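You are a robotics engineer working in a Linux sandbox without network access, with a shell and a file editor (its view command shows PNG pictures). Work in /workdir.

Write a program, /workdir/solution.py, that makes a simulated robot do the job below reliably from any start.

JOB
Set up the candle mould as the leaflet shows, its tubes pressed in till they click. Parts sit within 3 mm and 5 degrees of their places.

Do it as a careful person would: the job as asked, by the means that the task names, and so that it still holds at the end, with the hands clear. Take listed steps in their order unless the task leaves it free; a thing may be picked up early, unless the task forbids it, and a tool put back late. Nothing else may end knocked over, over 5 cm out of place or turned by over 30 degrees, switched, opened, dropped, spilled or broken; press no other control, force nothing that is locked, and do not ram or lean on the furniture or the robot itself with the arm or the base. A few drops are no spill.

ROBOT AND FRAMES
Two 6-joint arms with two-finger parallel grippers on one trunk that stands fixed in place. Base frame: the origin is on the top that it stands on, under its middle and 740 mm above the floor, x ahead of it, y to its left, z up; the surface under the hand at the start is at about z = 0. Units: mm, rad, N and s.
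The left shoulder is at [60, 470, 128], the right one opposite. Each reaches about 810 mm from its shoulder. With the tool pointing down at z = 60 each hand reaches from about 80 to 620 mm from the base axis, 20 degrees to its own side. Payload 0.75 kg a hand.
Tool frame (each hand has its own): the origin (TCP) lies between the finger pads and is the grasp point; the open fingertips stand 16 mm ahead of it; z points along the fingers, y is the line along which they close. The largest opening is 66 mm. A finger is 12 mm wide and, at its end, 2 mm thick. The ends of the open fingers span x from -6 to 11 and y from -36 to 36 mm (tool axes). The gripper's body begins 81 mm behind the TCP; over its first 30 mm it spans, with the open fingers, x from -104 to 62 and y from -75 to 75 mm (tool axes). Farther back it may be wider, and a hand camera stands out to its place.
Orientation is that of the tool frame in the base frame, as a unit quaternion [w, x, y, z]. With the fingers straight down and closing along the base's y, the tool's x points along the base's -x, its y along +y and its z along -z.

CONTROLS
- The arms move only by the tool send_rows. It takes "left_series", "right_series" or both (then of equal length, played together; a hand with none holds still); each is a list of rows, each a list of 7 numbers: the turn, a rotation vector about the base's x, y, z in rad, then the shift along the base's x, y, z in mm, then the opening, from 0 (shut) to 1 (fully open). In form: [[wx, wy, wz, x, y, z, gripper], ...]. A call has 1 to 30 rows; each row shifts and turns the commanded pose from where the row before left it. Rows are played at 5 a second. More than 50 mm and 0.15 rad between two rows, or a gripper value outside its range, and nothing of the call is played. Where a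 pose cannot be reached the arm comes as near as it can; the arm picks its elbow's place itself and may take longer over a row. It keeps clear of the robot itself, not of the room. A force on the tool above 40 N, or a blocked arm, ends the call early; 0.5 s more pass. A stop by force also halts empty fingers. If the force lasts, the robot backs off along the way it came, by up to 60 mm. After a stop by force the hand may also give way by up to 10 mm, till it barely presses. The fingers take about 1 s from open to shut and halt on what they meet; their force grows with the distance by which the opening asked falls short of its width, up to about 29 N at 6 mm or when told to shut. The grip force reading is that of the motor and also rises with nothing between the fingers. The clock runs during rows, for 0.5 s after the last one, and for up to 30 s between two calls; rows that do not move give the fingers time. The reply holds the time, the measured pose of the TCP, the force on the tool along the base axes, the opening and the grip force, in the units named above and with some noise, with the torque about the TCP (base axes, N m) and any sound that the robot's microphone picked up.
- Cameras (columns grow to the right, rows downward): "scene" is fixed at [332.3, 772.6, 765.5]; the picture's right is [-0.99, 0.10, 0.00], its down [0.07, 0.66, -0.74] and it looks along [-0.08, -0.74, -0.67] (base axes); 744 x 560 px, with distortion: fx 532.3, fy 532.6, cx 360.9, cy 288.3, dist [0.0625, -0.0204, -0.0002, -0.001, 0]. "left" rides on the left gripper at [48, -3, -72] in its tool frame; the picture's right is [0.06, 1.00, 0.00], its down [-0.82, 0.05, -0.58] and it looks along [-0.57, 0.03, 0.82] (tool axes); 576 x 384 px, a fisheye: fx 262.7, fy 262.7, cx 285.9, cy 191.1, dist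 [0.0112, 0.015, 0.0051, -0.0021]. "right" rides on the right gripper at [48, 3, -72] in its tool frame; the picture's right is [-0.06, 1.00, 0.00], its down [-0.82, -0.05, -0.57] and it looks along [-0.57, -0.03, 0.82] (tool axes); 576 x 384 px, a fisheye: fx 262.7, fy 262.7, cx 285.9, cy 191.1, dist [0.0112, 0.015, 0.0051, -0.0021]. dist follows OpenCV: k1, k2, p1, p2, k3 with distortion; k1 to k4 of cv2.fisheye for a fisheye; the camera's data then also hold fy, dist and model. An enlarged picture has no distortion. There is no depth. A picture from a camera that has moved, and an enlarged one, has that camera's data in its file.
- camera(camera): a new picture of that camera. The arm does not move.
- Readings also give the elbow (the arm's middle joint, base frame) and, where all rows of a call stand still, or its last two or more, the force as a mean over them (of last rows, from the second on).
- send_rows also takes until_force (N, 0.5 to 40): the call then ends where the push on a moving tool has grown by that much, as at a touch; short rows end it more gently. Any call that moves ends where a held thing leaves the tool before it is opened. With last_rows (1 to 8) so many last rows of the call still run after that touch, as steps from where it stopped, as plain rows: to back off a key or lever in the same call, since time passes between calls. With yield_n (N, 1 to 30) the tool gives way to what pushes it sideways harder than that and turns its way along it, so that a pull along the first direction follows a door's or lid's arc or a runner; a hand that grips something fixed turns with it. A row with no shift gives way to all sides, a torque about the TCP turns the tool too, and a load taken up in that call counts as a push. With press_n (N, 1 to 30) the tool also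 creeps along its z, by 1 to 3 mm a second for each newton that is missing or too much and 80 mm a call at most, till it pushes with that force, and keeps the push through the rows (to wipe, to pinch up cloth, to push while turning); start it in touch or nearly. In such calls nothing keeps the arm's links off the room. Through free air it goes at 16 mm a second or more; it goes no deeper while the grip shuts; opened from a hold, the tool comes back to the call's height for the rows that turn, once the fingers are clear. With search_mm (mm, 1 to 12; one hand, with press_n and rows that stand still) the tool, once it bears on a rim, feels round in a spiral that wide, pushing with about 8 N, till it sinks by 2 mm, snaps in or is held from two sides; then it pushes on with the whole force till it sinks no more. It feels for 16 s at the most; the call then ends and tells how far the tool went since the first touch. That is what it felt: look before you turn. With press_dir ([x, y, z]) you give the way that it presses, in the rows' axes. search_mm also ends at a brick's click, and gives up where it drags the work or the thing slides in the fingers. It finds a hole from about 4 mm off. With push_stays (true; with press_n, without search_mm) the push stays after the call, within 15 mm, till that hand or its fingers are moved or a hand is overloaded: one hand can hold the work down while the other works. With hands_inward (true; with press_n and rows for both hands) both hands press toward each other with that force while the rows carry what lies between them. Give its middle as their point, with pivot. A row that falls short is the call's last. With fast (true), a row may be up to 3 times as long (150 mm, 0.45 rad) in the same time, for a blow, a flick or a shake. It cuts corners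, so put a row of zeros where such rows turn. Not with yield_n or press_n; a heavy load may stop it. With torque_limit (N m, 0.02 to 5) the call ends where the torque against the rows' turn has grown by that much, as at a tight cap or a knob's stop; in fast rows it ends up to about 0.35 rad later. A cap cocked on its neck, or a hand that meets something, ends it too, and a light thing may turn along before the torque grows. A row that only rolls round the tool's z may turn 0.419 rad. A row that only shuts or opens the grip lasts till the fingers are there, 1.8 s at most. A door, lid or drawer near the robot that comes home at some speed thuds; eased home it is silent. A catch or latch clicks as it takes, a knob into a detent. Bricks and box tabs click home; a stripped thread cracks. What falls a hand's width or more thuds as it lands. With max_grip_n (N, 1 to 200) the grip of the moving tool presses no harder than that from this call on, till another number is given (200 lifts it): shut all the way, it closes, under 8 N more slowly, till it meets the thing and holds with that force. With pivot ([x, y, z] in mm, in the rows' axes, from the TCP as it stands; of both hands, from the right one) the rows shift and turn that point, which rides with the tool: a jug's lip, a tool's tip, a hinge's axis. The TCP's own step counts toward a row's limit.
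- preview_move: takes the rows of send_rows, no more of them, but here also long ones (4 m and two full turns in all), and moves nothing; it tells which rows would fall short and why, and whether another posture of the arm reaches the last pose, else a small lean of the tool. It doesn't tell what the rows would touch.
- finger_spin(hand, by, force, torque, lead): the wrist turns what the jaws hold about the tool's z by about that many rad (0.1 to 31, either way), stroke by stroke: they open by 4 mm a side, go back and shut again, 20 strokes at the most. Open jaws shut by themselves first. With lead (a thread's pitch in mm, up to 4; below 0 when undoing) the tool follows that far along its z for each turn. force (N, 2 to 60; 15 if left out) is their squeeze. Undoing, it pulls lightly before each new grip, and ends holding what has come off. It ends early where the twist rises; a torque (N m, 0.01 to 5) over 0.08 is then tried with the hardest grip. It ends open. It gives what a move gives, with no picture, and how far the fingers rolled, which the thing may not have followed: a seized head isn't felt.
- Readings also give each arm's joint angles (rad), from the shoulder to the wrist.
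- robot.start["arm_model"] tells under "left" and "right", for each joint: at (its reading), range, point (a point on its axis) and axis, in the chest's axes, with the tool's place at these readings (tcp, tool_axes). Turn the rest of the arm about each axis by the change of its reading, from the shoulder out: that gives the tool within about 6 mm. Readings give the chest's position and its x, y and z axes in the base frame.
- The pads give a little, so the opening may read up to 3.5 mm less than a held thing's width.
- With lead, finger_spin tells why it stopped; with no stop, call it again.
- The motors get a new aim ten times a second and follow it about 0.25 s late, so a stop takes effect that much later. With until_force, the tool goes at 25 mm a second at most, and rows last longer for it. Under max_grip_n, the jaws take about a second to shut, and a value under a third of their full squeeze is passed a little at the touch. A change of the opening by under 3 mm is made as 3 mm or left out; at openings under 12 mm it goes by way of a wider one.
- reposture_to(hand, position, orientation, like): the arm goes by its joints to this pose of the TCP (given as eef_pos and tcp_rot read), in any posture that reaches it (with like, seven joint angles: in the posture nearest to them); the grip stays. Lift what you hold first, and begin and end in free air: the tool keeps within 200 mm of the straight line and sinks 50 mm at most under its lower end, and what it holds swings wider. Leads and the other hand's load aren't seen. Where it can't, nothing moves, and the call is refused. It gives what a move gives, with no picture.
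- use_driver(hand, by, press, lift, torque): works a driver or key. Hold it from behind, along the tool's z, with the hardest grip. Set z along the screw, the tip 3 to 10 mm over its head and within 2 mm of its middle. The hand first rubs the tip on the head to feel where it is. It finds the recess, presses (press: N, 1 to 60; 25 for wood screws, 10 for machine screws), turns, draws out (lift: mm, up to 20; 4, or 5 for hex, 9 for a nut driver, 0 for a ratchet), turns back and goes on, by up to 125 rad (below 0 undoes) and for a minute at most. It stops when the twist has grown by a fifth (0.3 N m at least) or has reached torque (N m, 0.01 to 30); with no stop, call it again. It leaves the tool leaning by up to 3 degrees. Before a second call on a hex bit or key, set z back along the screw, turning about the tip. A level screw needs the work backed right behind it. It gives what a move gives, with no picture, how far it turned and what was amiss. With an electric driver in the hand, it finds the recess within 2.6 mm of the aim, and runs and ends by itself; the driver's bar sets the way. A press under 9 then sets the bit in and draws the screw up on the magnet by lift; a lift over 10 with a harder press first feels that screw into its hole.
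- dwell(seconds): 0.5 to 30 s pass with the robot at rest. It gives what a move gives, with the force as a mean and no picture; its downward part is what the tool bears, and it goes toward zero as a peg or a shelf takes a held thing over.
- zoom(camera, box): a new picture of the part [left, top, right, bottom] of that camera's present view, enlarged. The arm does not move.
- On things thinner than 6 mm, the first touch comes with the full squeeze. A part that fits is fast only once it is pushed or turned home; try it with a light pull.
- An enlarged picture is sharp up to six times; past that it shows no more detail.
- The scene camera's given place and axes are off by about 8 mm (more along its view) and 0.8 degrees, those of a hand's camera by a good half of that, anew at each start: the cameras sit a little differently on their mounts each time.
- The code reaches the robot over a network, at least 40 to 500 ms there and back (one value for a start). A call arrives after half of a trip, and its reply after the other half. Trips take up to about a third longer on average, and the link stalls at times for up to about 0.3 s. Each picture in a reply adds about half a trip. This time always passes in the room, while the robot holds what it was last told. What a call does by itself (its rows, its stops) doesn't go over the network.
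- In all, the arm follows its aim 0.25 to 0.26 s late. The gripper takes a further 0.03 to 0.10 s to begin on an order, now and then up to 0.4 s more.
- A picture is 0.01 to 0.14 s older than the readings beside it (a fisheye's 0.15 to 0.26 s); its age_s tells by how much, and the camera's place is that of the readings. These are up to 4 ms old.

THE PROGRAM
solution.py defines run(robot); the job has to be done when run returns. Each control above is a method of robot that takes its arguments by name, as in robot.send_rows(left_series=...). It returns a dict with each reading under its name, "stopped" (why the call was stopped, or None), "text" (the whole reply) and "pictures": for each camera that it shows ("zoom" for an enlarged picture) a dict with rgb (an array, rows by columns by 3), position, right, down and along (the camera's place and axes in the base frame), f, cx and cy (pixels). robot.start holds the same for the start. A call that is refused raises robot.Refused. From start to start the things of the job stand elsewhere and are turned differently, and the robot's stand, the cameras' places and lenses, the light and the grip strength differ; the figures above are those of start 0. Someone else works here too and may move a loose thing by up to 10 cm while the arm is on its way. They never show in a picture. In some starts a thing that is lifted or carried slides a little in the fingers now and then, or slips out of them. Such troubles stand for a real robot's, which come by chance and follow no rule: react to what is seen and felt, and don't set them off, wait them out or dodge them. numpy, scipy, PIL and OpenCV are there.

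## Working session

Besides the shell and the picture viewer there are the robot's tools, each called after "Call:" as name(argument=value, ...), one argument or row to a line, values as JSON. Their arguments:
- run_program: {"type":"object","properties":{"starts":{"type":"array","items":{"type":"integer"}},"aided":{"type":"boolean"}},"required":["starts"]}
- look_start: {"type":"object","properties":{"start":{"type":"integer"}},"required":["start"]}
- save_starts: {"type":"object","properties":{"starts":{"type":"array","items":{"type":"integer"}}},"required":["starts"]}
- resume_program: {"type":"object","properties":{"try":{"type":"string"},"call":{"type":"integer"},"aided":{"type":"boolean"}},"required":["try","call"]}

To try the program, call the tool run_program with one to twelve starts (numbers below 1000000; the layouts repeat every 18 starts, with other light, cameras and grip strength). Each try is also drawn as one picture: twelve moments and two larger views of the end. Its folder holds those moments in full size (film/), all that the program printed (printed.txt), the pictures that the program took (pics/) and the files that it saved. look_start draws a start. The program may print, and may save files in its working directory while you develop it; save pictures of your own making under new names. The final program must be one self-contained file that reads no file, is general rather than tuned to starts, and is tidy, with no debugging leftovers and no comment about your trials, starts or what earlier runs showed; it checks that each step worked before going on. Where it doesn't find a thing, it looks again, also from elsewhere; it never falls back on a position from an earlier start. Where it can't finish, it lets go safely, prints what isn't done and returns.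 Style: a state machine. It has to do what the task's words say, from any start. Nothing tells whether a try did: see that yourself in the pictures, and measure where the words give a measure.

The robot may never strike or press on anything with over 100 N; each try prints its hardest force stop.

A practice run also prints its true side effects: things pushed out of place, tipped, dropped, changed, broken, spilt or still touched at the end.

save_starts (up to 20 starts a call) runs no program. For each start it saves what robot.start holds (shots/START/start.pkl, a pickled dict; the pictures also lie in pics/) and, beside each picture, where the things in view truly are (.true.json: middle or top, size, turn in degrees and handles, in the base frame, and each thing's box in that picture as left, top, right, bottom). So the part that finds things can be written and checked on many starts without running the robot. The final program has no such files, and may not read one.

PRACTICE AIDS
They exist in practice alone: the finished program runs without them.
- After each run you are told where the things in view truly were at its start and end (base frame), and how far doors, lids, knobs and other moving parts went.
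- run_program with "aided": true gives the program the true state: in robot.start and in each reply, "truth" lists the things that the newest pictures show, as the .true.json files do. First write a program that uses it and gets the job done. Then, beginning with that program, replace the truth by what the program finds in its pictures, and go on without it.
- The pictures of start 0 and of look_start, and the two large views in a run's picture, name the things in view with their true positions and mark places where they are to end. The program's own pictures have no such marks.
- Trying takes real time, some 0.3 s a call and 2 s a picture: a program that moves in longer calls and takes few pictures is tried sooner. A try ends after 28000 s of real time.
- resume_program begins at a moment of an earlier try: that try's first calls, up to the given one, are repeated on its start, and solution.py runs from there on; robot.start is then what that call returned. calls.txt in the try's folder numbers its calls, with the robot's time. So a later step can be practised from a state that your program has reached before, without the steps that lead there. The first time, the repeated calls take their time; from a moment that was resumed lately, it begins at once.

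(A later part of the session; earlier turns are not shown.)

```bash
cd /workdir; cat src/k_hands.py
```

```text
# ------------------------------------------------------------------ handling

# A part's stops on its way in: height above its seat, speed, and corrections of the hand's pose there. The bar and
# the pins slide the last bit by themselves: a hand that held them there would tip the tubes till they came loose.
DESCENTS = {"tube": ((0, 2, 0),), "pan": ((1, 2, 0),), "bar": ((9, 3, 2),),
            "pin": ((116, 2.5, 2), (85, 5, 2), (55, 6, 2), (25, 6, 0))}
HELD_UP = {"tube": 13.0, "pan": 3.0, "bar": 4.0, "pin": 7.0}    # one that stays this much higher has caught


class Failed(Exception):
    """A step did not work."""


class Misplaced(Failed):
    """A part that has been set in may have left its place."""


def squared(T, goal, kind):
    """The goal, turned about its axis so that the part looks the same but has least far to turn."""
    if kind in ROUND:
        return pose(goal[:3, 3], turn_onto(T[:3, 2], goal[:3, 2]) @ T[:3, :3])
    return max(goal @ alike(kind), key=lambda G: G[:3, 0] @ T[:3, 0])


class Hands:
    """Takes parts and sets them in, correcting each move by what the hand's camera sees."""

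    def __init__(self, rig, room, scout):
        self.rig, self.room, self.scout = rig, room, scout

    def go_above(self, arm, tool, heights):
        for height, back in itertools.product(heights, (0, 30)):
            q = arm.solve(shifted(backed(tool, back), Z * height))
            if self.room.clearance(arm, q, load=arm.load) > 8:
                return self.room.go(arm, q)
        self.room.go(arm, arm.solve(tool))

    def approach(self, plan):
        """Come over a loose part and see that it is still there."""
        arm, thing = plan.arm, plan.thing
        self.scout.take_turn(arm)
        self.rig.set_gap(arm, FULL_GAP)
        self.go_above(arm, backed(thing.T @ plan.grasp, HOVER), (130, 90, 50))
        self.scout.refresh(self.rig.view(arm))
        if thing not in self.room.things:
            raise Failed(f"the {thing.kind} has been moved")

    def close_in(self, plan, stops):
        """Bring the fingers just short of their place on a part, measuring it at each stop; gives its pose."""
        arm, thing, rig, T = plan.arm, plan.thing, self.rig, plan.thing.T
        rig.set_gap(arm, plan.gap)
        for distance in stops:
            rig.line(arm, backed(T @ plan.grasp, distance), 15)
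            view = rig.view(arm, surround(thing.shape, T, 10))
            T = self.scout.measure(view, thing, T, 1.2 if thing.kind == "pin" else 0.4)
            if T is None or np.linalg.norm(Thing(thing.kind, T).middle - thing.middle) > 12:
                self.room.mirages.append(Thing(thing.kind, thing.T))
                raise Failed(f"the {thing.kind} is not under the hand")
        rig.settle(arm, backed(T @ plan.grasp, 20), TIPS, 0.9, (T @ plan.grasp)[:3, 2])
        return T

    def grasp(self, plan):
        arm, thing, rig = plan.arm, plan.thing, self.rig
        thing.T = self.close_in(plan, (HOVER, 22))
        tool = thing.T @ plan.grasp
        rig.line(arm, tool, 7)
        rig.settle(arm, tool, TIPS, 1.0, tool[:3, 0], 2)
        if plan.width == SHAFT_WIDTH:   # only fingertips that touch the table reach round it
            rig.push(arm, tool, -Z * 7, apply(tool, TIPS))
            rig.relax(arm)
        rig.set_gap(arm, 0)
        if abs(arm.gap - plan.width + 1.5) > 4 or arm.gap < SHUT:
            raise Failed(f"the fingers missed the {thing.kind}")
        arm.holding, arm.in_hand = thing, inv(arm.tool) @ thing.T
        arm.in_hand[1, 3] -= apply(inv(arm.tool), thing.middle)[1]

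    def pass_on(self, giver, posture, plan):
        """Hold the part out, and take it with the other hand."""
        taker, thing = plan.arm, plan.thing
        self.scout.take_turn(giver)
        self.room.go(giver, posture)
        self.scout.find_held(giver)
        thing.T = giver.carried
        self.room.go(taker, taker.solve(backed(thing.T @ plan.grasp, 2 * HOVER)))
        try:
            self.grasp(plan)
            giver.holding = None
        finally:
            idle = taker if giver.holding else giver
            self.rig.set_gap(idle, release_gap(thing.kind))
            self.rig.line(idle, backed(idle.tool, HOVER), 10)

    def lift(self, arm, height):
        """Raise the held part by this much; one that is in the mould, till it is out of it."""
        kind, place = arm.holding.kind, apply(inv(self.room.one("base").T), arm.carried[:3, 3])
        if (np.abs(place[:2]) < (90, 30)).all() and arm.carried[2, 2] > 0.9:
            height = max(height, SEATS[kind] + ENTRIES[kind] + 20 - place[2])
        if height > 1:
            self.rig.line(arm, shifted(arm.tool, Z * height), 8, free=False)

    def support(self, kind, slot):
        """What the part is to rest on, and its seat in that thing's axes."""
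        if kind == "tube":
            return self.room.one("base"), pose((slot, 0, SOCKET_FLOOR))
        if kind == "pan":
            return Thing("stand", self.room.one("base").T), pose(Z * SEATS["pan"])
        if kind == "bar":
            return self.room.one("pan"), pose(Z * SADDLE_FLOOR)
        bar = self.room.one("bar")
        along = slot * np.sign(bar.T[:3, 0] @ self.room.one("base").T[:3, 0])
        return bar, pose((along, 0, BAR_HEIGHT - PIN_SHAFT))

    def view_of(self, arm, shape, T, support):
        return self.rig.view(arm, np.vstack([surround(shape, T, 5), surround(support.shape, support.T, 0)]))

    def line_up(self, plan):
        """Bring the held part just over its place; gives the pose that it has when it is home."""
        arm, thing, rig = plan.arm, plan.thing, self.rig
        support, seat = self.support(thing.kind, plan.slot)
        depth = ENTRIES[thing.kind]
        for turn in range(7):
            view = self.view_of(arm, thing.shape, arm.carried, support)
            if not self.scout.measure_held(arm, view) or strays(thing.kind, inv(plan.grasp), arm.in_hand) > 14:
                raise Failed(f"the {thing.kind} has shifted in the fingers")
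            seen = self.scout.measure(view, support, support.T)
            if seen is None:
                raise Misplaced(f"the place for the {thing.kind} cannot be made out")
            mouth = apply(seen @ seat, Z * depth)
            goal = flat_pose(*mouth[:2], yaw_of(seen[:3, 0]), mouth[2] - depth)
            goal = squared(arm.carried if turn else plan.goal, goal, thing.kind)
            off = twist_between(arm.carried, shifted(goal, Z * depth))
            if off[5] > -9 and np.linalg.norm(off[3:5]) < 0.55 + 0.15 * turn and np.linalg.norm(off[:3]) < DEG:
                break
            tool = shifted(goal @ inv(arm.in_hand), Z * (depth + (5 if turn else 13)))
            rig.line(arm, tool, 8)
            rig.settle(arm, tool, arm.in_hand[:3, 3], 0.6, Z, 3)
        return goal

    def lower(self, arm, goal):
        """Lower the part onto its seat; False if it is held up on the way."""
        kind = arm.holding.kind
        for height, speed, corrections in DESCENTS[kind]:
            tool = shifted(goal @ inv(arm.in_hand), Z * height)
            self.rig.line(arm, tool, speed, free=False)
            if arm.tool[2, 3] - tool[2, 3] > HELD_UP[kind]:
                return False
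            self.rig.settle(arm, tool, apply(inv(tool), apply(goal, Z * ENTRIES[kind])), 0.9, Z, corrections)
        return True

    def press_held(self, arm, goal, before):
        """Press the held tube down, harder and harder, till it clicks or the fingers slide on it."""
        for force in (14, 24, 31, 38):
            self.rig.push(arm, goal @ inv(arm.in_hand), -Z * force, goal[:3, 3])
            clicked, height = self.rig.clicked > before, arm.carried[2, 3] - goal[2, 3]
            if clicked or not -3 < height < 6:
                break
        self.rig.relax(arm)
        if height >= 6 and not clicked:
            raise Failed("the tube sticks in the socket's mouth")
        return clicked

    def bear_down(self, plan):
        """Press on a tube's rim with the fingertips, till it clicks or as hard as any push fit needs."""
        arm, rig, before = plan.arm, self.rig, self.rig.clicked
        self.scout.take_turn(arm)
        self.go_above(arm, backed(plan.thing.T @ plan.grasp, HOVER + 20), (20,))
        tool = self.close_in(plan, (HOVER + 20, 22)) @ plan.grasp
        rig.line(arm, backed(tool, 5), 5)
        rig.settle(arm, backed(tool, 5), TIPS, 0.7, Z, 3)
        rig.set_gap(arm, RIM_GAP)
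        for force in (12, 27, 33, 40):
            rig.push(arm, tool, -Z * force, apply(tool, TIPS))
            borne = abs(arm.tool[2, 3] - tool[2, 3] + 2) < 6
            if rig.clicked > before or not borne:
                break
        rig.relax(arm)
        rig.line(arm, backed(tool, 5), 3, free=False)
        rig.set_gap(arm, plan.gap)
        rig.line(arm, backed(tool, HOVER + 20), 8)
        if not borne:
            raise Misplaced("the fingers do not bear on the tube")

    def lay_down(self, arm, goal):
        tool = goal @ inv(arm.in_hand)
        with suppress(Stopped):     # it has met the table sooner than expected
            self.rig.line(arm, shifted(tool, Z * 12), 5, free=False)
            self.rig.line(arm, tool, 3, free=False)
        self.let_go(arm, goal)

    def let_go(self, arm, goal):
        thing, arm.holding = arm.holding, None
        thing.T, thing.sure = goal, False
        self.rig.set_gap(arm, release_gap(thing.kind))
        self.rig.line(arm, backed(arm.tool, HOVER), 10)

    def inspect(self, arm, thing):
        """Whether the part is seen to sit in its place; else where it is seen, if at all."""
        support, seat = self.support(thing.kind, thing.slot)
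        thing.T, thing.sure = squared(thing.T, support.T @ seat, thing.kind), True
        view = self.view_of(arm, thing.shape, thing.T, support)
        below = self.scout.measure(view, support, support.T)
        if below is None:
            return False, None
        place_view(view, support.T @ inv(below))
        near = self.scout.fit_near(view, thing, thing.T, 0.8, 0.4, 0.8, 0.3)
        far = self.scout.fit_near(view, thing, thing.T, 3.5, 2.5, 10 if thing.kind == "pin" else 4, 2.5)
        if near.good(0.7, 25) and near.merit > far.merit - 0.05:
            return True, None
        return (strays(thing.kind, far.T, thing.T, view.eye) < 3, far.T) if far.good(0.6) else (False, None)
```

```bash
cd /workdir; cat src/m_job.py
```

```text
# ------------------------------------------------------------------ the job

ORDER = (("tube", SLOTS), ("pan", (0.0,)), ("bar", (0.0,)), ("pin", SLOTS))


class Job:
    """A state machine: each state is a method that does one step and gives the next state."""
    PATIENCE = 12   # troubles that it bears without getting any further
    PRESSES = 24    # times that it presses on a tube at the most

    def __init__(self, robot):
        self.rig = Rig(robot)
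        self.room = Room(self.rig)
        self.scout, self.planner = Scout(self.rig, self.room), Planner(self.room)
        self.hands = Hands(self.rig, self.room, self.scout)
        self.plan = self.last_seen = None
        self.troubles = self.furthest = self.misfits = self.presses = 0
        self.tried_grasps, self.unproven, self.doubt = [], [], False

    def run(self, state):
        while state:
            try:
                state = state()
            except Exception as trouble:    # whatever goes wrong, the hands have to end clear
                print(f"{state.__name__}: {trouble}")
                self.troubles += 1
                self.doubt |= isinstance(trouble, (Misplaced, Stopped))
                beyond = self.troubles - self.PATIENCE
                state = self.recover if beyond < 0 else self.give_up if beyond < 5 else self.report

    def seated(self, *kinds):
        return [thing for thing in self.room.things if thing.slot is not None and thing.kind in kinds]

    def due(self):
        """The kind of part whose turn it is, and its empty places."""
        for kind, slots in ORDER:
            empty = [slot for slot in slots if all(thing.slot != slot for thing in self.seated(kind))]
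            if empty:
                return kind, empty
        return None, []

    def unpressed(self):
        return max(len(self.seated("tube")) - self.rig.clicked, 0)

    def press_is_due(self):
        """Tubes are pressed home before the pan goes on; those that come loose later, at the very end."""
        return self.unpressed() and self.presses < self.PRESSES and not (self.due()[0] and self.seated("pan"))

    def lose(self, thing):
        self.last_seen = thing.middle * (1, 1, 0)
        if thing in self.room.things:
            self.room.things.remove(thing)

    def survey(self):
        if not self.scout.first_survey():
            raise Failed("the base cannot be found")
        return self.choose

    def choose(self):
        self.plan, (kind, slots) = None, self.due()
        if self.doubt:
            return self.check
        if len(self.seated(*PART_BALLS)) > self.furthest:
            self.furthest, self.troubles = len(self.seated(*PART_BALLS)), 0
        if self.press_is_due():
            return self.press_down
        if kind is None:
            return self.finish
        loose = [thing for thing in self.room.all(kind) if thing.slot is None]
        if len(loose) < len(slots):
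            return self.search
        for thing in loose:
            if not thing.sure and not (kind == "pin" and thing.upright) and not self.scout.examine(thing):
                self.lose(thing)
                self.room.mirages.append(thing)
                raise Failed(f"the {kind} is not where it was")
        plans = [plan for thing in loose for plan in self.planner.plans(thing, slots)]
        plans = plans or [plan for thing in loose for plan in self.planner.last_resorts(thing)]
        if not plans:
            loose[0].sure = False
            raise Failed(f"no hand can take the {kind}")
        self.planner.look_ahead(plans, loose, slots)
        self.plan = min(plans, key=lambda plan: plan.cost + 12 * sum(
            np.abs(twist_between(tool, plan.thing.T @ plan.grasp) / (0.2, 0.2, 0.2, 9, 9, 9)).max() < 1
            for tool in self.tried_grasps))
        return self.take

    def search(self):
        kind, views, tried = self.due()[0], [], []
        for view in self.scout.search_views(self.last_seen):
            self.scout.refresh(view)
            views = [*views[-3:], view]
            if self.scout.missing()[kind] > 0 and len(views) > 1:
                self.scout.hunt(kind, views, tried)
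            if self.scout.missing()[kind] <= 0:
                return self.choose
        self.room.mirages.clear()
        raise Misplaced(f"a {kind} cannot be found")

    def take(self):
        plan, self.misfits = self.plan, 0
        self.tried_grasps.append(plan.thing.T @ plan.grasp)
        self.hands.approach(plan)
        self.hands.grasp(plan)
        self.hands.lift(plan.arm, LIFTS[plan.thing.kind])
        return self.carry

    def carry(self):
        arm, thing = self.plan.arm, self.plan.thing
        if self.misfits > 4:
            return self.put_down
        if not self.scout.find_held(arm):
            self.misfits += 2
            self.scout.park(arm)
            raise Failed(f"the {thing.kind} cannot be made out in the hand")
        held = replace(self.plan, grasp=inv(arm.in_hand))
        plans = self.planner.finished([held], self.due()[1])
        if not plans:
            return self.put_down if thing.kind == "tube" else self.hand_over
        self.plan = min(plans, key=lambda plan: plan.cost + 10 * (plan.slot != held.slot))
        self.misfits += 1
        self.scout.take_turn(arm)
        self.hands.go_above(arm, shifted(self.plan.goal @ held.grasp, Z * ENTRIES[thing.kind]), (35, 22))
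        return self.set_in

    def hand_over(self):
        giver, self.misfits = self.plan.arm, self.misfits + 1
        found = self.planner.handing_over(giver, self.due()[1])
        if not found:
            return self.put_down
        try:
            self.hands.pass_on(giver, *found)
        finally:
            self.plan = self.plan if giver.holding else found[1]
        return self.carry

    def set_in(self):
        plan = self.plan
        plan.goal = self.hands.line_up(plan)
        if not self.hands.lower(plan.arm, plan.goal):
            raise Failed(f"the {plan.thing.kind} does not go in")
        return self.press if plan.thing.kind == "tube" else self.release

    def press(self):
        self.presses += 1
        if self.hands.press_held(self.plan.arm, self.plan.goal, min(self.rig.clicked, len(self.seated("tube")))):
            self.plan.thing.pressed = self.presses
        return self.release

    def release(self):
        plan, self.plan = self.plan, None
        plan.thing.slot = plan.slot
        self.hands.let_go(plan.arm, plan.goal)
        self.doubt |= not self.hands.inspect(plan.arm, plan.thing)[0]
        self.doubt |= self.due()[0] is None and not self.unpressed()
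        return self.choose

    def press_down(self):
        """The sounds don't tell which tube is loose, so the tubes are pressed from above in turn."""
        tube = min(self.seated("tube"), key=lambda tube: tube.pressed)
        tube.pressed = self.presses = self.presses + 1
        plan = self.planner.pressing(tube)
        if not np.isfinite(plan.cost):
            raise Misplaced("no hand can press on the tube")
        self.hands.bear_down(plan)
        self.doubt = self.due()[0] is None and not self.unpressed()
        return self.choose

    def check(self):
        """Look over the mould: its parts may have left their places, and a lost one may have fallen in."""
        kind, slots = self.due()
        lost = [Thing(kind, self.planner.seat(kind, slot), slot) for slot in slots if self.scout.missing()[kind] > 0]
        self.unproven, elsewhere = self.seated("pan", "bar", "pin") or self.seated("tube"), {}
        for arm in self.scout.face(apply(self.room.one("base").T, Z * SEATS["bar"]), 200, 0.7, self.room.things):
            view = self.rig.view(arm) if lost else None
            fallen = [thing for thing in lost if agreement([view], thing, self.room.scenery()) > 0.45][:1]
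            self.room.things += fallen
            self.unproven, lost = self.unproven + fallen, []
            verdicts = {thing: self.hands.inspect(arm, thing) for thing in self.unproven}
            elsewhere.update({thing: T for thing, (_, T) in verdicts.items() if T is not None})
            self.unproven = [thing for thing, (sits, _) in verdicts.items() if not sits]
            if not self.unproven:
                break
        self.doubt = False
        for kind, _ in reversed(ORDER):     # a part is taken anew only if nothing rests on it
            for thing in [thing for thing in self.unproven if thing.kind == kind]:
                self.unproven.remove(thing)
                thing.T, thing.slot, thing.pressed = elsewhere.get(thing, thing.T), None, 0
                self.troubles += 1
                print(f"check: the {kind} does not sit in its place")
                if thing not in elsewhere:
                    self.lose(thing)
            if self.seated(kind):
                break
        return self.choose if self.troubles < self.PATIENCE else self.give_up

    def put_down(self):
        arm = self.plan.arm
        goal = self.planner.resting_place(arm, self.due()[1])
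        if goal is None:
            self.scout.park(arm)
            raise Failed(f"the {arm.holding.kind} cannot be laid down")
        self.hands.go_above(arm, goal @ inv(arm.in_hand), (60, 40))
        self.hands.lay_down(arm, goal)
        self.troubles += 1
        return self.choose if self.troubles < self.PATIENCE else self.give_up

    def recover(self):
        """Get the hand clear after a trouble, and go on with what it still holds."""
        if not self.plan:
            for arm in self.rig.arms:
                if self.room.clearance(arm, arm.q) < 8:
                    self.rig.line(arm, backed(arm.tool, HOVER + 20), 6, free=False)
            return self.choose if self.room.things else self.survey
        arm, thing = self.plan.arm, self.plan.thing
        if arm.holding and arm.gap > SHUT:
            self.hands.lift(arm, 0)
            return self.carry
        if arm.holding:
            thing.T, arm.holding, self.doubt = arm.carried, None, True
            self.rig.call("dwell", seconds=2)
        self.rig.set_gap(arm, self.plan.gap)
        if np.linalg.norm(arm.tool[:3, 3] - thing.middle) < 110:
            self.rig.line(arm, backed(arm.tool, 30), 10)
        self.lose(thing)
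        return self.choose

    def give_up(self):
        """Lay down what a hand still holds: in a free place or, failing that, right below."""
        arm = self.plan and self.plan.arm
        if arm and arm.holding and self.troubles < self.PATIENCE + 2:
            return self.put_down if self.recover() == self.carry else self.finish
        if arm and arm.holding:
            self.hands.lay_down(arm, self.planner.place_below(arm))
        return self.finish

    def finish(self):
        for arm in sorted(self.rig.arms, key=lambda arm: abs(arm.tool[1, 3])):
            self.scout.park(arm)
        return self.choose if self.troubles < self.PATIENCE and self.press_is_due() else self.report

    def report(self):
        undone = [f"{len(slots) - len(self.seated(kind))} {kind}(s) not set in"
                  for kind, slots in ORDER if len(self.seated(kind)) < len(slots)]
        undone += [f"{self.unpressed()} tube(s) not heard to click"] * bool(self.unpressed())
        undone += [f"the {thing.kind} not seen to sit right" for thing in self.unproven]
        print("Not done: " + ", ".join(undone) if undone else "The candle mould is set up.")


def run(robot):
    job = Job(robot)
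    job.run(job.survey)
```

View /workdir/runs/043_start208/film.png

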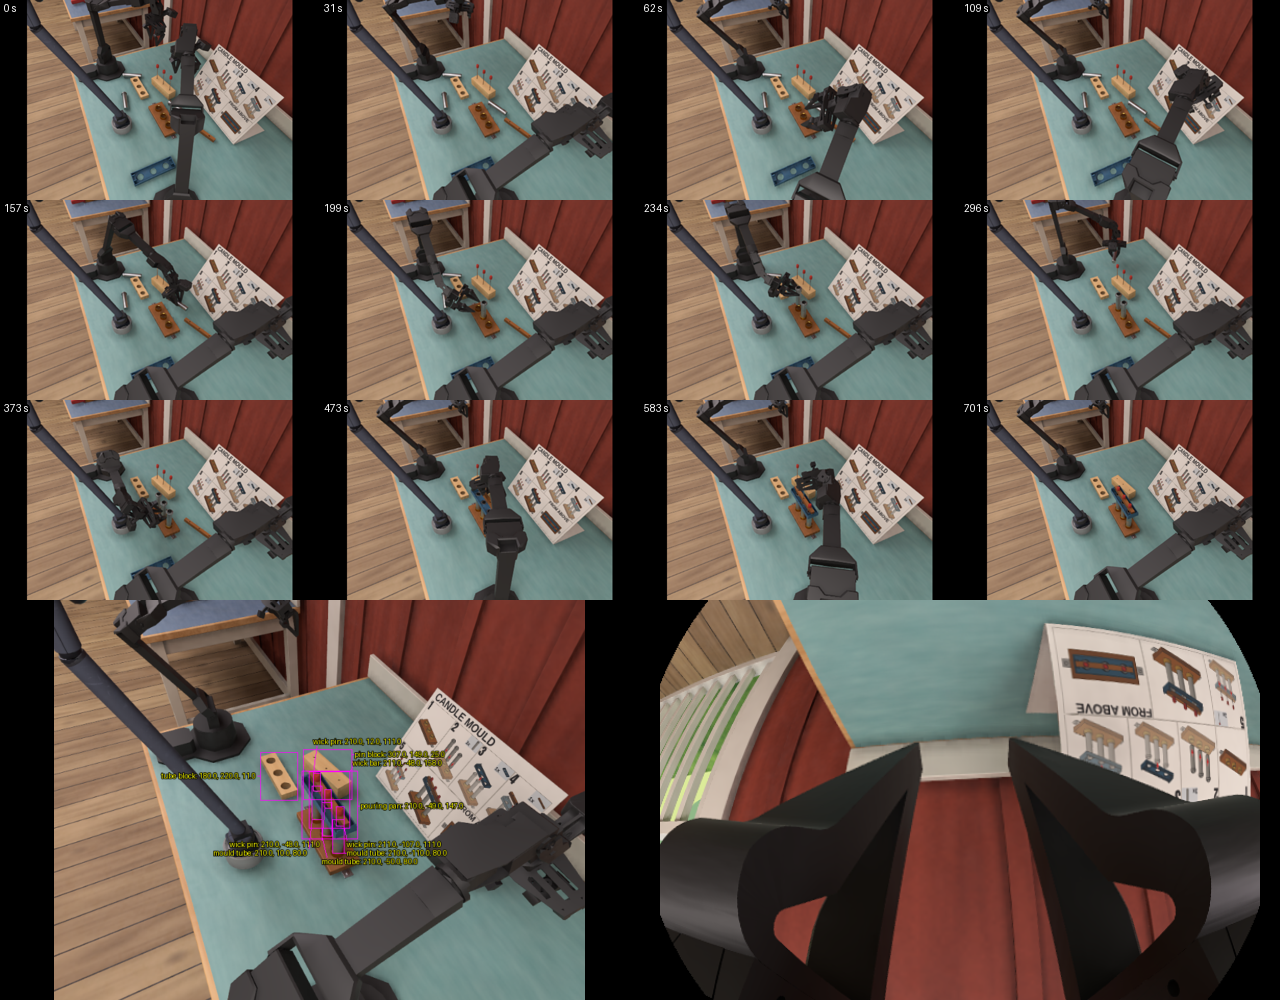

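```bash
cd /workdir; cat src/a_geom.py src/c_parts.py
```

```text
import itertools
from contextlib import suppress
from dataclasses import dataclass, replace

import cv2
import numpy as np
from scipy.optimize import least_squares
from scipy.spatial import ConvexHull
from scipy.spatial.transform import Rotation

X, Y, Z = np.eye(3)
DEG = np.pi / 180


# ------------------------------------------------------------------ poses (4 x 4 matrices, mm)

def unit(v):
    v = np.asarray(v, float)
    return v / np.maximum(np.linalg.norm(v, axis=-1, keepdims=True), 1e-12)


def wrap(angle):
    return (angle + np.pi) % (2 * np.pi) - np.pi


def rot(vector):
    return cv2.Rodrigues(np.asarray(vector, float))[0]


def rotvec(matrix):
    return Rotation.from_matrix(matrix[:3, :3]).as_rotvec()


def spin(axis, angles):
    """Turns about axis 0, 1 or 2, one for each angle."""
    angles = np.asarray(angles, float)
    i, j = (axis + 1) % 3, (axis + 2) % 3
    out = np.zeros(angles.shape + (3, 3))
    out[..., axis, axis] = 1
    out[..., i, i] = out[..., j, j] = np.cos(angles)
    out[..., j, i] = np.sin(angles)
    out[..., i, j] = -out[..., j, i]
    return out


def pose(place=(0, 0, 0), turn=None):
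    place, turn = np.asarray(place, float), np.eye(3) if turn is None else turn
    out = np.zeros(np.broadcast_shapes(place.shape[:-1], turn.shape[:-2]) + (4, 4))
    out[..., :3, :3], out[..., :3, 3], out[..., 3, 3] = turn, place, 1
    return out


def flat_pose(x, y, yaw, z=0.0):
    return pose((x, y, z), rot(Z * yaw))


def inv(T):
    return pose(-T[:3, :3].T @ T[:3, 3], T[:3, :3].T)


def apply(T, points):
    points = np.asarray(points, float) @ np.swapaxes(T[..., :3, :3], -1, -2)
    return points + (T[:3, 3] if T.ndim == 2 else T[..., None, :3, 3])


def shifted(T, shift):
    return pose(T[..., :3, 3] + shift, T[..., :3, :3])


def twisted(T, twist):
    """T turned about its own origin and shifted, both along the outer axes."""
    return pose(T[:3, 3] + twist[3:], rot(twist[:3]) @ T[:3, :3])


def twist_between(A, B):
    return np.r_[rotvec(B[:3, :3] @ A[:3, :3].T), B[:3, 3] - A[:3, 3]]


def yaw_of(v):
    return np.arctan2(v[1], v[0])


def angle_between(a, b):
    return np.arccos(np.clip(unit(a) @ unit(b), -1, 1))


def turn_onto(a, b):
    return rot(unit(np.cross(a, b)) * angle_between(a, b))


def slides(*directions):
    """Ways in which a pose may be off, as twists of one standard deviation."""
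    return np.array([np.r_[0, 0, 0, d] for d in directions], float)


def turns(T, pivot, *axes):
    return np.array([np.r_[a, np.cross(a, T[:3, 3] - pivot)] for a in axes], float)


# ------------------------------------------------------------------ the mould and its surroundings

SLOTS = (-60.0, 0.0, 60.0)      # sockets and holes, along the x of the base, pan, bar and blocks
SOCKET_FLOOR, SOCKET_RIM = 20.0, 35.7
TUBE_LENGTH, FLANGE_TOP = 120.0, 114.0
SADDLE_FLOOR, SADDLE_TOP = 14.8, 24.5
BAR_HEIGHT = 17.7
PIN_SHAFT, PIN_LENGTH = 130.0, 148.0
PIN_BLOCK_TOP, PIN_IN_BLOCK = 50.0, 5.5
ROUND = ("tube", "pin")


def both(a):
    return -a, a


def base_shape():
    shape = Shape().box(both(104.7), both(42.1), (0, 18.2), edges="top")
    shape.rectangle(*both(104.9), *both(41.9), 1.1)
    shape.box(both(125), both(10), (0, 4), edges="")
    for x in SLOTS:
        shape.cylinder(x, 17.9, (SOCKET_FLOOR, SOCKET_RIM), bore=13.15)
        shape.circle(x, 14.7, SOCKET_RIM).circle(x, 13.15, SOCKET_RIM - 1.9)
    return shape


def tube_shape():
    shape = Shape(2.5).cylinder(0, 12.95, (1.6, 110), edges="foot sides").cylinder(0, 16.45, (110, FLANGE_TOP))
    shape.cylinder(0, 13, (FLANGE_TOP, TUBE_LENGTH - 1), bore=10, edges="")
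    return shape.circle(0, 11.96, TUBE_LENGTH).circle(0, 10.05, TUBE_LENGTH)


def pan_shape():
    shape = Shape(2.5).box(both(94.6), both(26.55), (0, 1.2), [(x, 0, 13.7) for x in SLOTS], "foot")
    shape.box(both(94.6), both(26.55), (0.8, 4.8), [(x, 0, 15) for x in SLOTS], "")
    for x in SLOTS:
        shape.circle(x, 13.7, 1).circle(x, 15, 4.8)
    for k in (-1, 1):
        shape.box(both(93.6), (24.1 * k, 26.55 * k), (0, 15.7), edges="top")
        shape.box((91.15 * k, 94.7 * k), both(24), (0, 22.5), edges="")
        shape.box((79.6 * k, 91.15 * k), both(13.1), (3, SADDLE_FLOOR), edges="")
        for x, y, z in ((79.6, 8.4, SADDLE_FLOOR), (91.15, 24, 22.5), (94.7, 24, SADDLE_TOP)):
            shape.line((x * k, -y, z), (x * k, y, z))
        for j in (-1, 1):
            shape.box((79.6 * k, 91.15 * k), (8.45 * j, 13.1 * j), (3, 22.5), edges="")
            for y, z in ((8.45, 22.5), (10.5, SADDLE_TOP), (13.05, SADDLE_TOP)):
                shape.line((79.6 * k, y * j, z), (91.15 * k, y * j, z))
    return shape


def bar_shape():
    shape = Shape(2.5).box(both(90.5), both(8.05), (0, BAR_HEIGHT), [(x, 0, 4.4) for x in SLOTS])
    shape.box(both(90), both(7.5), (2.1, BAR_HEIGHT - 2.1), [(x, 0, 2.4) for x in SLOTS], "")
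    for x in SLOTS:
        for radius, z in ((4.4, 0), (2.4, 2.1), (2.4, BAR_HEIGHT - 2.1), (4.4, BAR_HEIGHT)):
            shape.circle(x, radius, z)
    return shape


def pin_shape():
    shape = Shape(2.0).cylinder(0, 1.9, (2.5, PIN_SHAFT), edges="foot sides")
    shape.cylinder(0, 7.8, (PIN_SHAFT, PIN_LENGTH - 3), edges="sides")
    return shape.circle(0, 7.8, PIN_SHAFT, 48).circle(0, 5.9, PIN_LENGTH, 36)


def block_shape(length, height, hole):
    shape = Shape().box(both(length / 2), both(25), (0, height))
    for x in SLOTS:
        shape.circle(x, hole, height)
    return shape


def leaflet_shape():
    side = ((-96.5, 0), (56.5, 265), (96.5, 0))
    shape = Shape(8).hull([(x, y, z) for x in both(210) for y, z in side])
    return shape.line(*[(x, *side[k]) for x, k in ((-210, 0), (210, 0), (210, 1), (-210, 1), (-210, 0))])


def finger_shape(gap):
    """Both fingers in the tool's axes, with the edges that the hand's own camera sees."""
    shape = Shape(1.0)
    sections = ((15.5, -1.5, 8.3, 0, 1.6), (-12, -11.6, 13.7, 2.7, 14), (-30, -18.2, 21, 4.5, 23),
                (-48, -25, 28, 6.3, 26), (-72, -18, 20, 7, 26))
    for k in (-1, 1):
        def at(x, y, z):
            return x, k * (gap / 2 + y), z
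        shape.line(at(8.32, -0.06, 15.5), at(-1.55, -0.06, 15.5), at(-16.39, 4.06, -25))
        shape.line(at(8.32, 1.58, 15.5), at(13.67, 13.94, -12))
        shape.hull([at(x, y, z) for z, x0, x1, y0, y1 in sections for x in (x0, x1) for y in (y0, y1)])
    return shape.box((-20, 20), both(75), (-96, -72), edges="")


def hand_balls(gap):
    """Balls (x, y, z, radius) that fill the gripper, in the tool's axes; the bulky parts padded."""
    finger = [(x, y, z, r) for z, xs, y, r in (
        (14.7, (-0.8, 7.5), 0.9, 0.9), (8, (-2.3, 7.6), 2.8, 2.2), (0, (-3.6, 7.6), 5, 3.7),
        (-10, (-5.5, 8), 7.8, 5.5), (-22, (-8, 10), 11.5, 8), (-38, (-13, 1, 16), 14.5, 12),
        (-58, (-10, 10), 15, 14)) for x in xs]
    body = [(x, y, -84, 18) for x in (-8, 8) for y in range(-63, 64, 21)]
    body += [(30, 0, -80, 13), (48, 0, -79, 18), (-15, 0, -112, 35), (-50, 0, -120, 22),
             (-88, 8, -112, 32), (-88, -8, -112, 32)]
    return np.array([(x, k * (gap / 2 + y), z, r) for k in (-1, 1) for x, y, z, r in finger] + body)


def ball_row(a, b, radius, count):
    return np.c_[np.linspace(a, b, count), np.full(count, radius)]


SHAPES = {"base": base_shape(), "tube": tube_shape(), "pan": pan_shape(), "bar": bar_shape(),
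          "pin": pin_shape(), "tube block": block_shape(180, 22, 14),
          "pin block": block_shape(170, PIN_BLOCK_TOP, 3.3), "leaflet": leaflet_shape()}
SHAPES["stand"] = SHAPES["base"].joined(*[(SHAPES["tube"], (x, 0, SOCKET_FLOOR)) for x in SLOTS])
PART_BALLS = {
    "tube": np.vstack([ball_row((0, 0, 10), (0, 0, 95), 14, 7), [(0, 0, 108, 18)]]),
    "pan": np.vstack([ball_row((-84, y, 12), (84, y, 12), 15, 9) for y in both(14)]),
    "bar": ball_row((-83, 0, 9), (83, 0, 9), 11, 13),
    "pin": np.vstack([ball_row((0, 0, 3), (0, 0, 125), 5, 14), [(0, 0, 139, 11)]])}
# How each thing can lie on the table, seen from a frame under its middle with x along it.
LYING_TUBE = pose((-60, 0, 12.95), spin(1, 88.2 * DEG))
RESTS = {kind: [np.eye(4)] for kind in SHAPES}
RESTS["tube"] = [LYING_TUBE, flat_pose(0, 0, np.pi) @ LYING_TUBE]
RESTS["pin"] = [pose((-74, 0, 1.9), spin(1, 87.4 * DEG))]
RESTS["pan"].append(pose(Z * SADDLE_TOP, spin(0, np.pi)))
RESTS["bar"].append(pose((0, BAR_HEIGHT / 2, 8.05), spin(0, np.pi / 2)))


def rings(*sections):
    """Points on level circles, each given as (x, z, radius)."""
    return [(x + r * np.cos(a), r * np.sin(a), z) for x, z, r in sections for a in np.arange(12) * np.pi / 6]


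# The robot's own body, with the margin that it keeps around it.
MAST = Shape().cylinder(0, 50, (0, 46), edges="").cylinder(0, 38, (0, 90), edges="").hull(
    rings((3, 60, 24), (-42, 200, 33), (-170, 600, 33)))
ARM_FOOT = Shape().hull(rings((0, 0, 118), (0, 100, 110), (0, 150, 85))).box((-190, 0), both(55), (0, 75), edges="")


@dataclass(eq=False)
class Thing:
    kind: str
    T: np.ndarray
    slot: float = None      # where along the base it has been set in; None while it is loose
    sure: bool = False      # has a close look told which way round it lies?
    pressed: int = 0        # of a tube: the number of the last press that should have sent it home

    @property
    def shape(self):
        return SHAPES[self.kind]

    @property
    def upright(self):
        return self.T[2, 2] > 0.9

    @property
    def middle(self):
        return apply(self.T, Z * {"tube": TUBE_LENGTH / 2, "pin": PIN_LENGTH - 9}.get(self.kind, BAR_HEIGHT / 2))


def strays(kind, A, B, eye=None):
    """How far a part's ends lie apart between two poses; of a part in its place, those that an eye sees."""
    ends = np.outer((0, 1) if eye is None else (1,), Z * TUBE_LENGTH if kind == "tube" else Z * PIN_LENGTH)
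    ends = ends if kind in ROUND else np.outer((-1, 1), X * 80)
    off = apply(A, ends) - apply(B, ends)
    if eye is not None:     # an eye tells distances far less well than directions
        rays = apply(A, ends) - eye
        off -= 0.6 * rays * ((off * rays).sum(1) / (rays * rays).sum(1))[:, None]
    return np.linalg.norm(off, axis=1).max()
```

```bash
cd /workdir; cat src/e_arm.py
```

```text
# ------------------------------------------------------------------ the arms

UPPER_ARM, FOREARM, HAND = np.array([59.55, 0, 300.0]), 300.0, 199.7
# The wrist always bends the same way and the elbow stays bent, so neither becomes singular.
JOINT_LOW = np.array([-2.4, -1.4, 0.5, -2.95, 0.3, -2.95])
JOINT_HIGH = np.array([2.4, 1.15, 2.9, 2.95, 2.05, 2.95])
FULL_GAP, SHUT = 66.0, 1.0      # the opening reads less than SHUT with nothing between the fingers
DROOP = np.array([2.5, 2.2, 2.5, 4, 6, 60]) * 1e-3            # rad that a joint gives for each N m
STICTION = np.array([4.5, 2, 6.8, 6, 3.5, 6.5]) * 1e-3      # rad that it trails its aim unloaded
STICTION_LOAD = np.array([0, 1.5, 0.87, 0, 0, 0]) * 1e-3    # and for each N m on it
DROOP_DOUBT = 3.5e-3    # rad by which a joint's droop may differ from what is reckoned


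class Arm:
    """Kinematics of one arm. Joint angles q are true ones: the motors' readings plus offsets."""

    def __init__(self, name, start):
        self.name, self.side = name, 1 if name == "left" else -1
        self.shoulder = np.add(start["chest position"], start["arm_model"][name]["point"][1])
        self.offset = np.zeros(6)
        self.lens = start["pictures"][name]
        self.read(start)
        self.given_mount = inv(self.reading) @ camera_pose(self.lens)
        self.mount = self.given_mount
        self.grip = min(self.gap / FULL_GAP, 1.0)
        self.holding = self.in_hand = None
        self.table_colour = np.zeros(3)     # as its camera shows it
        self.lag_error = np.zeros((2, 6))   # of each joint's droop, and of its stiction
        self.doubt = np.diag(np.repeat([0, DROOP_DOUBT, 1.5e-3], 6) ** 2)
        self.guess_aim(2e-3, 0.7)

    def read(self, reply):
        w, x, y, z = reply[f"{self.name}_tcp_rot"]
        self.reading = pose(reply[f"{self.name}_eef_pos"], Rotation.from_quat([x, y, z, w]).as_matrix())
        self.motors = np.array(reply[f"{self.name}_joint angles"])[[0, 1, 3, 4, 5, 6]]
        self.motors[[0, 3, 5]] *= -self.side
        self.motors = self.motors_at(self.reading)
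        self.gap = reply[f"{self.name}_opening"]

    def motors_at(self, reading):
        """The motors' angles, more finely than they are reported, where the pose tells them."""
        fine = self.solve(reading, limited=False)
        return fine if np.abs(fine - self.motors).max() < 0.03 else self.motors

    @property
    def q(self):
        return self.motors + self.offset

    @property
    def tool(self):
        return self.chain(self.q)[0]

    @property
    def carried(self):
        """The pose of the part that it holds, or held last."""
        return self.tool @ self.in_hand

    @property
    def load(self):
        return self.holding and (self.holding.kind, self.in_hand)

    def chain(self, q):
        """The tool's pose, the elbow, the wrist and the joints' axes."""
        q = np.moveaxis(np.asarray(q, float), -1, 0)
        waist = spin(2, q[0])
        fore = waist @ spin(1, q[1] + q[2])
        elbow = self.shoulder + waist @ spin(1, q[1]) @ UPPER_ARM
        wrist = elbow + FOREARM * fore[..., 2]
        rolled = fore @ spin(2, q[3])
        turn = rolled @ spin(1, q[4]) @ spin(2, q[5])
        axes = (waist[..., 2], waist[..., 1], waist[..., 1], fore[..., 2], rolled[..., 1], turn[..., 2])
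        return pose(wrist + HAND * turn[..., 2], turn), elbow, wrist, np.stack(axes, -2)

    def solve(self, T, limited=True):
        """Joint angles for tool poses; NaN where there are none."""
        x, y, z = np.moveaxis(T[..., :3, 3] - HAND * T[..., :3, 2] - self.shoulder, -1, 0)
        upper, crook = np.linalg.norm(UPPER_ARM), np.arctan2(UPPER_ARM[0], UPPER_ARM[2])
        cos = (x * x + y * y + z * z - upper ** 2 - FOREARM ** 2) / (2 * upper * FOREARM)
        bend = np.arccos(np.where(np.abs(cos) < 1, cos, np.nan))
        lean = np.arctan2(np.hypot(x, y), z) - np.arctan2(FOREARM * np.sin(bend), upper + FOREARM * cos)
        waist = np.arctan2(y, x)
        M = np.swapaxes(spin(2, waist) @ spin(1, lean + bend), -1, -2) @ T[..., :3, :3]
        q = np.stack([waist, lean - crook, bend + crook, np.arctan2(M[..., 1, 2], M[..., 0, 2]),
                      np.arccos(np.clip(M[..., 2, 2], -1, 1)), np.arctan2(M[..., 2, 1], -M[..., 2, 0])], -1)
        if limited:
            q = np.where(((q >= JOINT_LOW) & (q <= JOINT_HIGH)).all(-1, keepdims=True), q, np.nan)
        return q

    def reach(self, q):
        """How far the wrist stands out from the first joint's axis; on that axis the arm is singular."""
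        return (spin(1, q[..., 1]) @ UPPER_ARM)[..., 0] + FOREARM * np.sin(q[..., 1] + q[..., 2])

    def moves(self, path):
        """The tool's turn and shift from each posture to the next."""
        poses = self.chain(path)[0]
        return np.array([twist_between(a, b) for a, b in zip(poses, poses[1:])])

    def steps(self, a, b):
        """The postures after a, up to b, at most a row apart."""
        for count in itertools.count(2):
            path = np.linspace(a, b, count)
            if (np.linalg.norm(self.moves(path).reshape(-1, 2, 3), axis=2) < (0.14, 47)).all():
                return path[1:]

    def jacobian(self, q, point):
        """For each joint a column: how it turns the tool and shifts a point of it."""
        _, elbow, wrist, axes = self.chain(q)
        pivots = np.array([self.shoulder, self.shoulder, elbow, wrist, wrist, wrist])
        return np.c_[axes, np.cross(axes, point - pivots)].T

    def torques(self, q, force, point, last=5):
        """N m about each joint, from a force (N) at a point of the link after joint `last`."""
        return force @ self.jacobian(q, point)[3:] / 1000 * (np.arange(6) <= last)

    def lag(self, q, way):
        """How far the aim must lie from q for each joint to stop there when it comes that way."""
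        tool, elbow, wrist, _ = self.chain(q)
        weights = ((7.8, 0.3 * self.shoulder + 0.7 * elbow, 1), (7.4, 0.45 * elbow + 0.55 * wrist, 2),
                   (8.8, apply(tool, (-10, 0, -115)), 5))
        load = sum(self.torques(q, -Z * weight, point, last) for weight, point, last in weights)
        middle = self.lag_error[0] - DROOP * load
        return middle + way * (STICTION + STICTION_LOAD * np.abs(load) + self.lag_error[1])

    def learn_lag(self, aim, way, travel):
        """A Kalman filter: from where a free move ended, correct the supposed aim and the joints' lag.

        Rows only ever shift and turn the robot's aim, so its error is one of the tool's pose, not of the joints.
        """
        keep = np.repeat([1, np.exp(-travel / 2), 1], 6)
        drift = np.repeat([3e-4, 0.1, 6e-4, 2e-4], (3, 3, 6, 6))
        doubt = self.doubt * np.outer(keep, keep) + np.diag(drift ** 2 + DROOP_DOUBT ** 2 * (1 - keep ** 2))
        self.lag_error *= keep[6:].reshape(2, 6)
        due = self.chain(self.motors + self.lag(self.q, way))[0]
        to_joints = np.linalg.pinv(self.jacobian(self.motors, self.reading[:3, 3]))
        miss = to_joints @ twist_between(due, self.chain(aim)[0])
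        to_joints[:, :3] = to_joints[:, :3] @ due[:3, :3]
        seen = np.hstack([-to_joints, np.eye(6), np.diag(way)])
        weight = np.linalg.inv(seen @ doubt @ seen.T + np.diag(np.where(way, 1.5e-3, STICTION) ** 2))
        gain = doubt @ seen.T @ weight / max(1, miss @ weight @ miss / 20) ** 0.5
        step, self.doubt = gain @ miss, doubt - gain @ seen @ doubt
        self.aim = self.aim + to_joints @ step[:6]
        self.lag_error += step[6:].reshape(2, 6)

    def guess_aim(self, turn_doubt, shift_doubt):
        """The robot has set its own aim, and the arm has sunk a little below it."""
        self.aim = self.motors + self.lag(self.q, 0)
        self.doubt[:6], self.doubt[:, :6] = 0, 0
        self.doubt[:6, :6] = np.diag(np.repeat([turn_doubt, shift_doubt], 3) ** 2)

    def balls(self, q, gap=None):
        """Centres and radii of balls that fill the gripper, then the wrist, forearm and upper arm."""
        tool, elbow, wrist, _ = self.chain(q)
        hand = hand_balls(self.gap if gap is None else gap)
        links = [apply(tool, [(-8, 0, -150)])[..., 0, :], wrist]
        links += [wrist + (elbow - wrist) * t for t in np.linspace(0.15, 1, 7)]
        links += [elbow + (self.shoulder - elbow) * t for t in np.linspace(0.17, 0.85, 5)]
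        centres = np.concatenate([apply(tool, hand[:, :3]), np.stack(links, -2)], -2)
        return centres, np.r_[hand[:, 3], 42, 45, np.full(12, 38)]


def ball_gaps(centres, radii, other_centres, other_radii):
    apart = np.linalg.norm(centres[..., :, None, :] - other_centres[..., None, :, :], axis=-1)
    return (apart - radii[:, None] - other_radii).min((-1, -2))


class Stopped(Exception):
    """A move ended early."""


class Rig:
    """The robot's two arms and cameras."""
    STILL = 6e-4    # rad: a joint that is this near its goal is left alone

    def __init__(self, robot):
        self.robot = robot
        self.arms = [Arm(name, robot.start) for name in ("left", "right")]
        self.clicked = 0    # how many tubes are home: each snaps as it goes home and pops if it comes loose

    def other(self, arm):
        return self.arms[arm is self.arms[0]]

    def call(self, control, **arguments):
        try:
            reply = getattr(self.robot, control)(**arguments)
        except self.robot.Refused as refusal:
            raise Stopped(f"the robot refuses: {refusal}") from refusal
        for line in reply["text"].splitlines():
            if line.startswith("heard"):
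                self.clicked = np.clip(self.clicked + line.count("snap") - line.count("pop"), 0, len(SLOTS))
        return reply

    def play(self, arm, aims, grip=None):
        """Lead the motors' aim through these joint angles, one row for each where it can."""
        if np.isnan(aims).any():
            raise Stopped("the arm cannot reach that pose")
        arm.grip = arm.grip if grip is None else grip
        steps = [step for last, aim in zip([arm.aim, *aims], aims) for step in arm.steps(last, aim)]
        for chunk in np.array_split(steps, -(-len(steps) // 30)):
            rows = [[*map(float, move), float(arm.grip)] for move in arm.moves([arm.aim, *chunk])]
            reply = self.call("send_rows", **{f"{arm.name}_series": rows})
            arm.aim = chunk[-1]
            for each in self.arms:
                each.read(reply)
            if reply["stopped"] or "out of reach" in reply["text"]:
                arm.guess_aim(0.015, 8)
                raise Stopped(reply["stopped"] or "the arm falls short of a pose")

    def follow(self, arm, path, free=True):
        """Move through joint angles, a row apart, aiming ahead by each joint's stiction."""
        start = last = arm.q
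        way, aims = np.zeros(6), []
        for q in path:
            moving = np.abs(q - last) > self.STILL
            way, last = np.where(moving, np.sign(q - last), way), np.where(moving, q, last)
            aims.append(q - arm.offset + arm.lag(q, way))
        self.play(arm, [*aims, aims[-1], aims[-1], path[-1] - arm.offset + arm.lag(path[-1], 0)])
        if free:
            arm.learn_lag(aims[-1], way, np.abs(path[-1] - start).max())
        if np.linalg.norm(arm.moves([arm.q, path[-1]])[0, 3:]) > 15:
            raise Stopped("the arm does not get to its pose")

    def travel(self, arm, corners, speed):
        """Move along straight pieces in joint space, starting and ending gently."""
        dense = np.vstack([np.linspace(a, b, 40, endpoint=False)
                           for a, b in zip([arm.q, *corners], corners)] + [corners[-1]])
        places = arm.chain(dense)[0][:, :3, 3]
        cost = np.maximum(np.linalg.norm(np.diff(places, axis=0), axis=1) / speed,
                          np.abs(np.diff(dense, axis=0)).max(1) / (speed * 3e-3))
        clock = np.r_[0, np.cumsum(cost + 1e-9)]
        steps = np.arange(int(clock[-1]) + 3)
        pace = np.minimum(1, 0.4 * np.minimum(steps + 1, steps[::-1] + 0.7))
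        times = np.cumsum(pace) / pace.sum() * clock[-1]
        self.follow(arm, np.array([np.interp(times, clock, joint) for joint in dense.T]).T)

    def line(self, arm, goal, speed=12.0, free=True):
        """Move the tool straight to a pose."""
        start = arm.tool
        move = twist_between(start, goal)
        count = int(max(np.linalg.norm(move[3:]) / speed, np.linalg.norm(move[:3]) / 0.06)) + 1
        path = arm.solve(np.array([twisted(start, move * (k + 1) / count) for k in range(count)]), False)
        if not np.abs(np.diff(np.vstack([arm.q, path]), axis=0)).max() < 0.6:
            raise Stopped("the arm cannot follow that line")
        self.follow(arm, path, free)

    def settle(self, arm, goal, point, within, loose, tries=4):
        """Correct the pose till a point of the tool is where the goal puts it, less strictly along `loose`."""
        for _ in range(tries):
            off = apply(arm.tool, point) - apply(goal, point)
            off -= 0.65 * loose * (off @ loose)
            if np.linalg.norm(off) < within and np.linalg.norm(twist_between(arm.tool, goal)[:3]) < 0.6 * DEG:
                return
            self.line(arm, goal)

    def push(self, arm, goal, force, point, rows=6):
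        """Aim so far beyond a pose that the soft joints press with about this force at the point."""
        q = arm.solve(goal, False)
        torque = arm.torques(q, force, point)
        aim = q - arm.offset + arm.lag(q, np.tanh(torque / 0.3)) + DROOP * torque
        self.play(arm, [*np.linspace(arm.aim, aim, rows + 1)[1:], aim, aim])

    def relax(self, arm):
        """Stop pressing: aim at where the arm is."""
        self.play(arm, np.linspace(arm.aim, arm.motors + arm.lag(arm.q, 0), 4)[1:])

    def set_gap(self, arm, gap):
        if abs(gap / FULL_GAP - arm.grip) > 0.01:
            self.play(arm, [arm.aim] * 3, grip=gap / FULL_GAP)

    def view(self, arm, around=None):
        """The hand camera's whole picture, or an enlarged one that holds the points given."""
        if around is None:
            picture = self.call("camera", camera=arm.name)["pictures"][arm.name]
        else:
            uv = lens_project(arm.lens, apply(inv(arm.tool @ arm.mount), around))
            size = np.array(arm.lens["rgb"].shape[1::-1])
            low, high = np.clip(uv.min(0) - 6, 0, size - 40), np.clip(uv.max(0) + 6, 40, size)
            box = [*np.minimum(low, high - 40), *np.maximum(high, low + 40)]
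            picture = self.call("zoom", camera=arm.name, box=[int(v) for v in box])["pictures"]["zoom"]
        view = View(picture)
        view.arm, view.gap, view.motors = arm, arm.gap, arm.motors_at(view.T @ inv(arm.given_mount))
        view.other_arm = self.other(arm).balls(self.other(arm).q)
        return place_view(view)


def place_view(view, correction=np.eye(4)):
    """Give a hand camera's view its pose, by the arm's present calibration."""
    view.tool = correction @ view.arm.chain(view.motors + view.arm.offset)[0]
    view.T = view.tool @ view.arm.mount
    view.fingers = (finger_shape(view.gap), view.tool)
    return view
```

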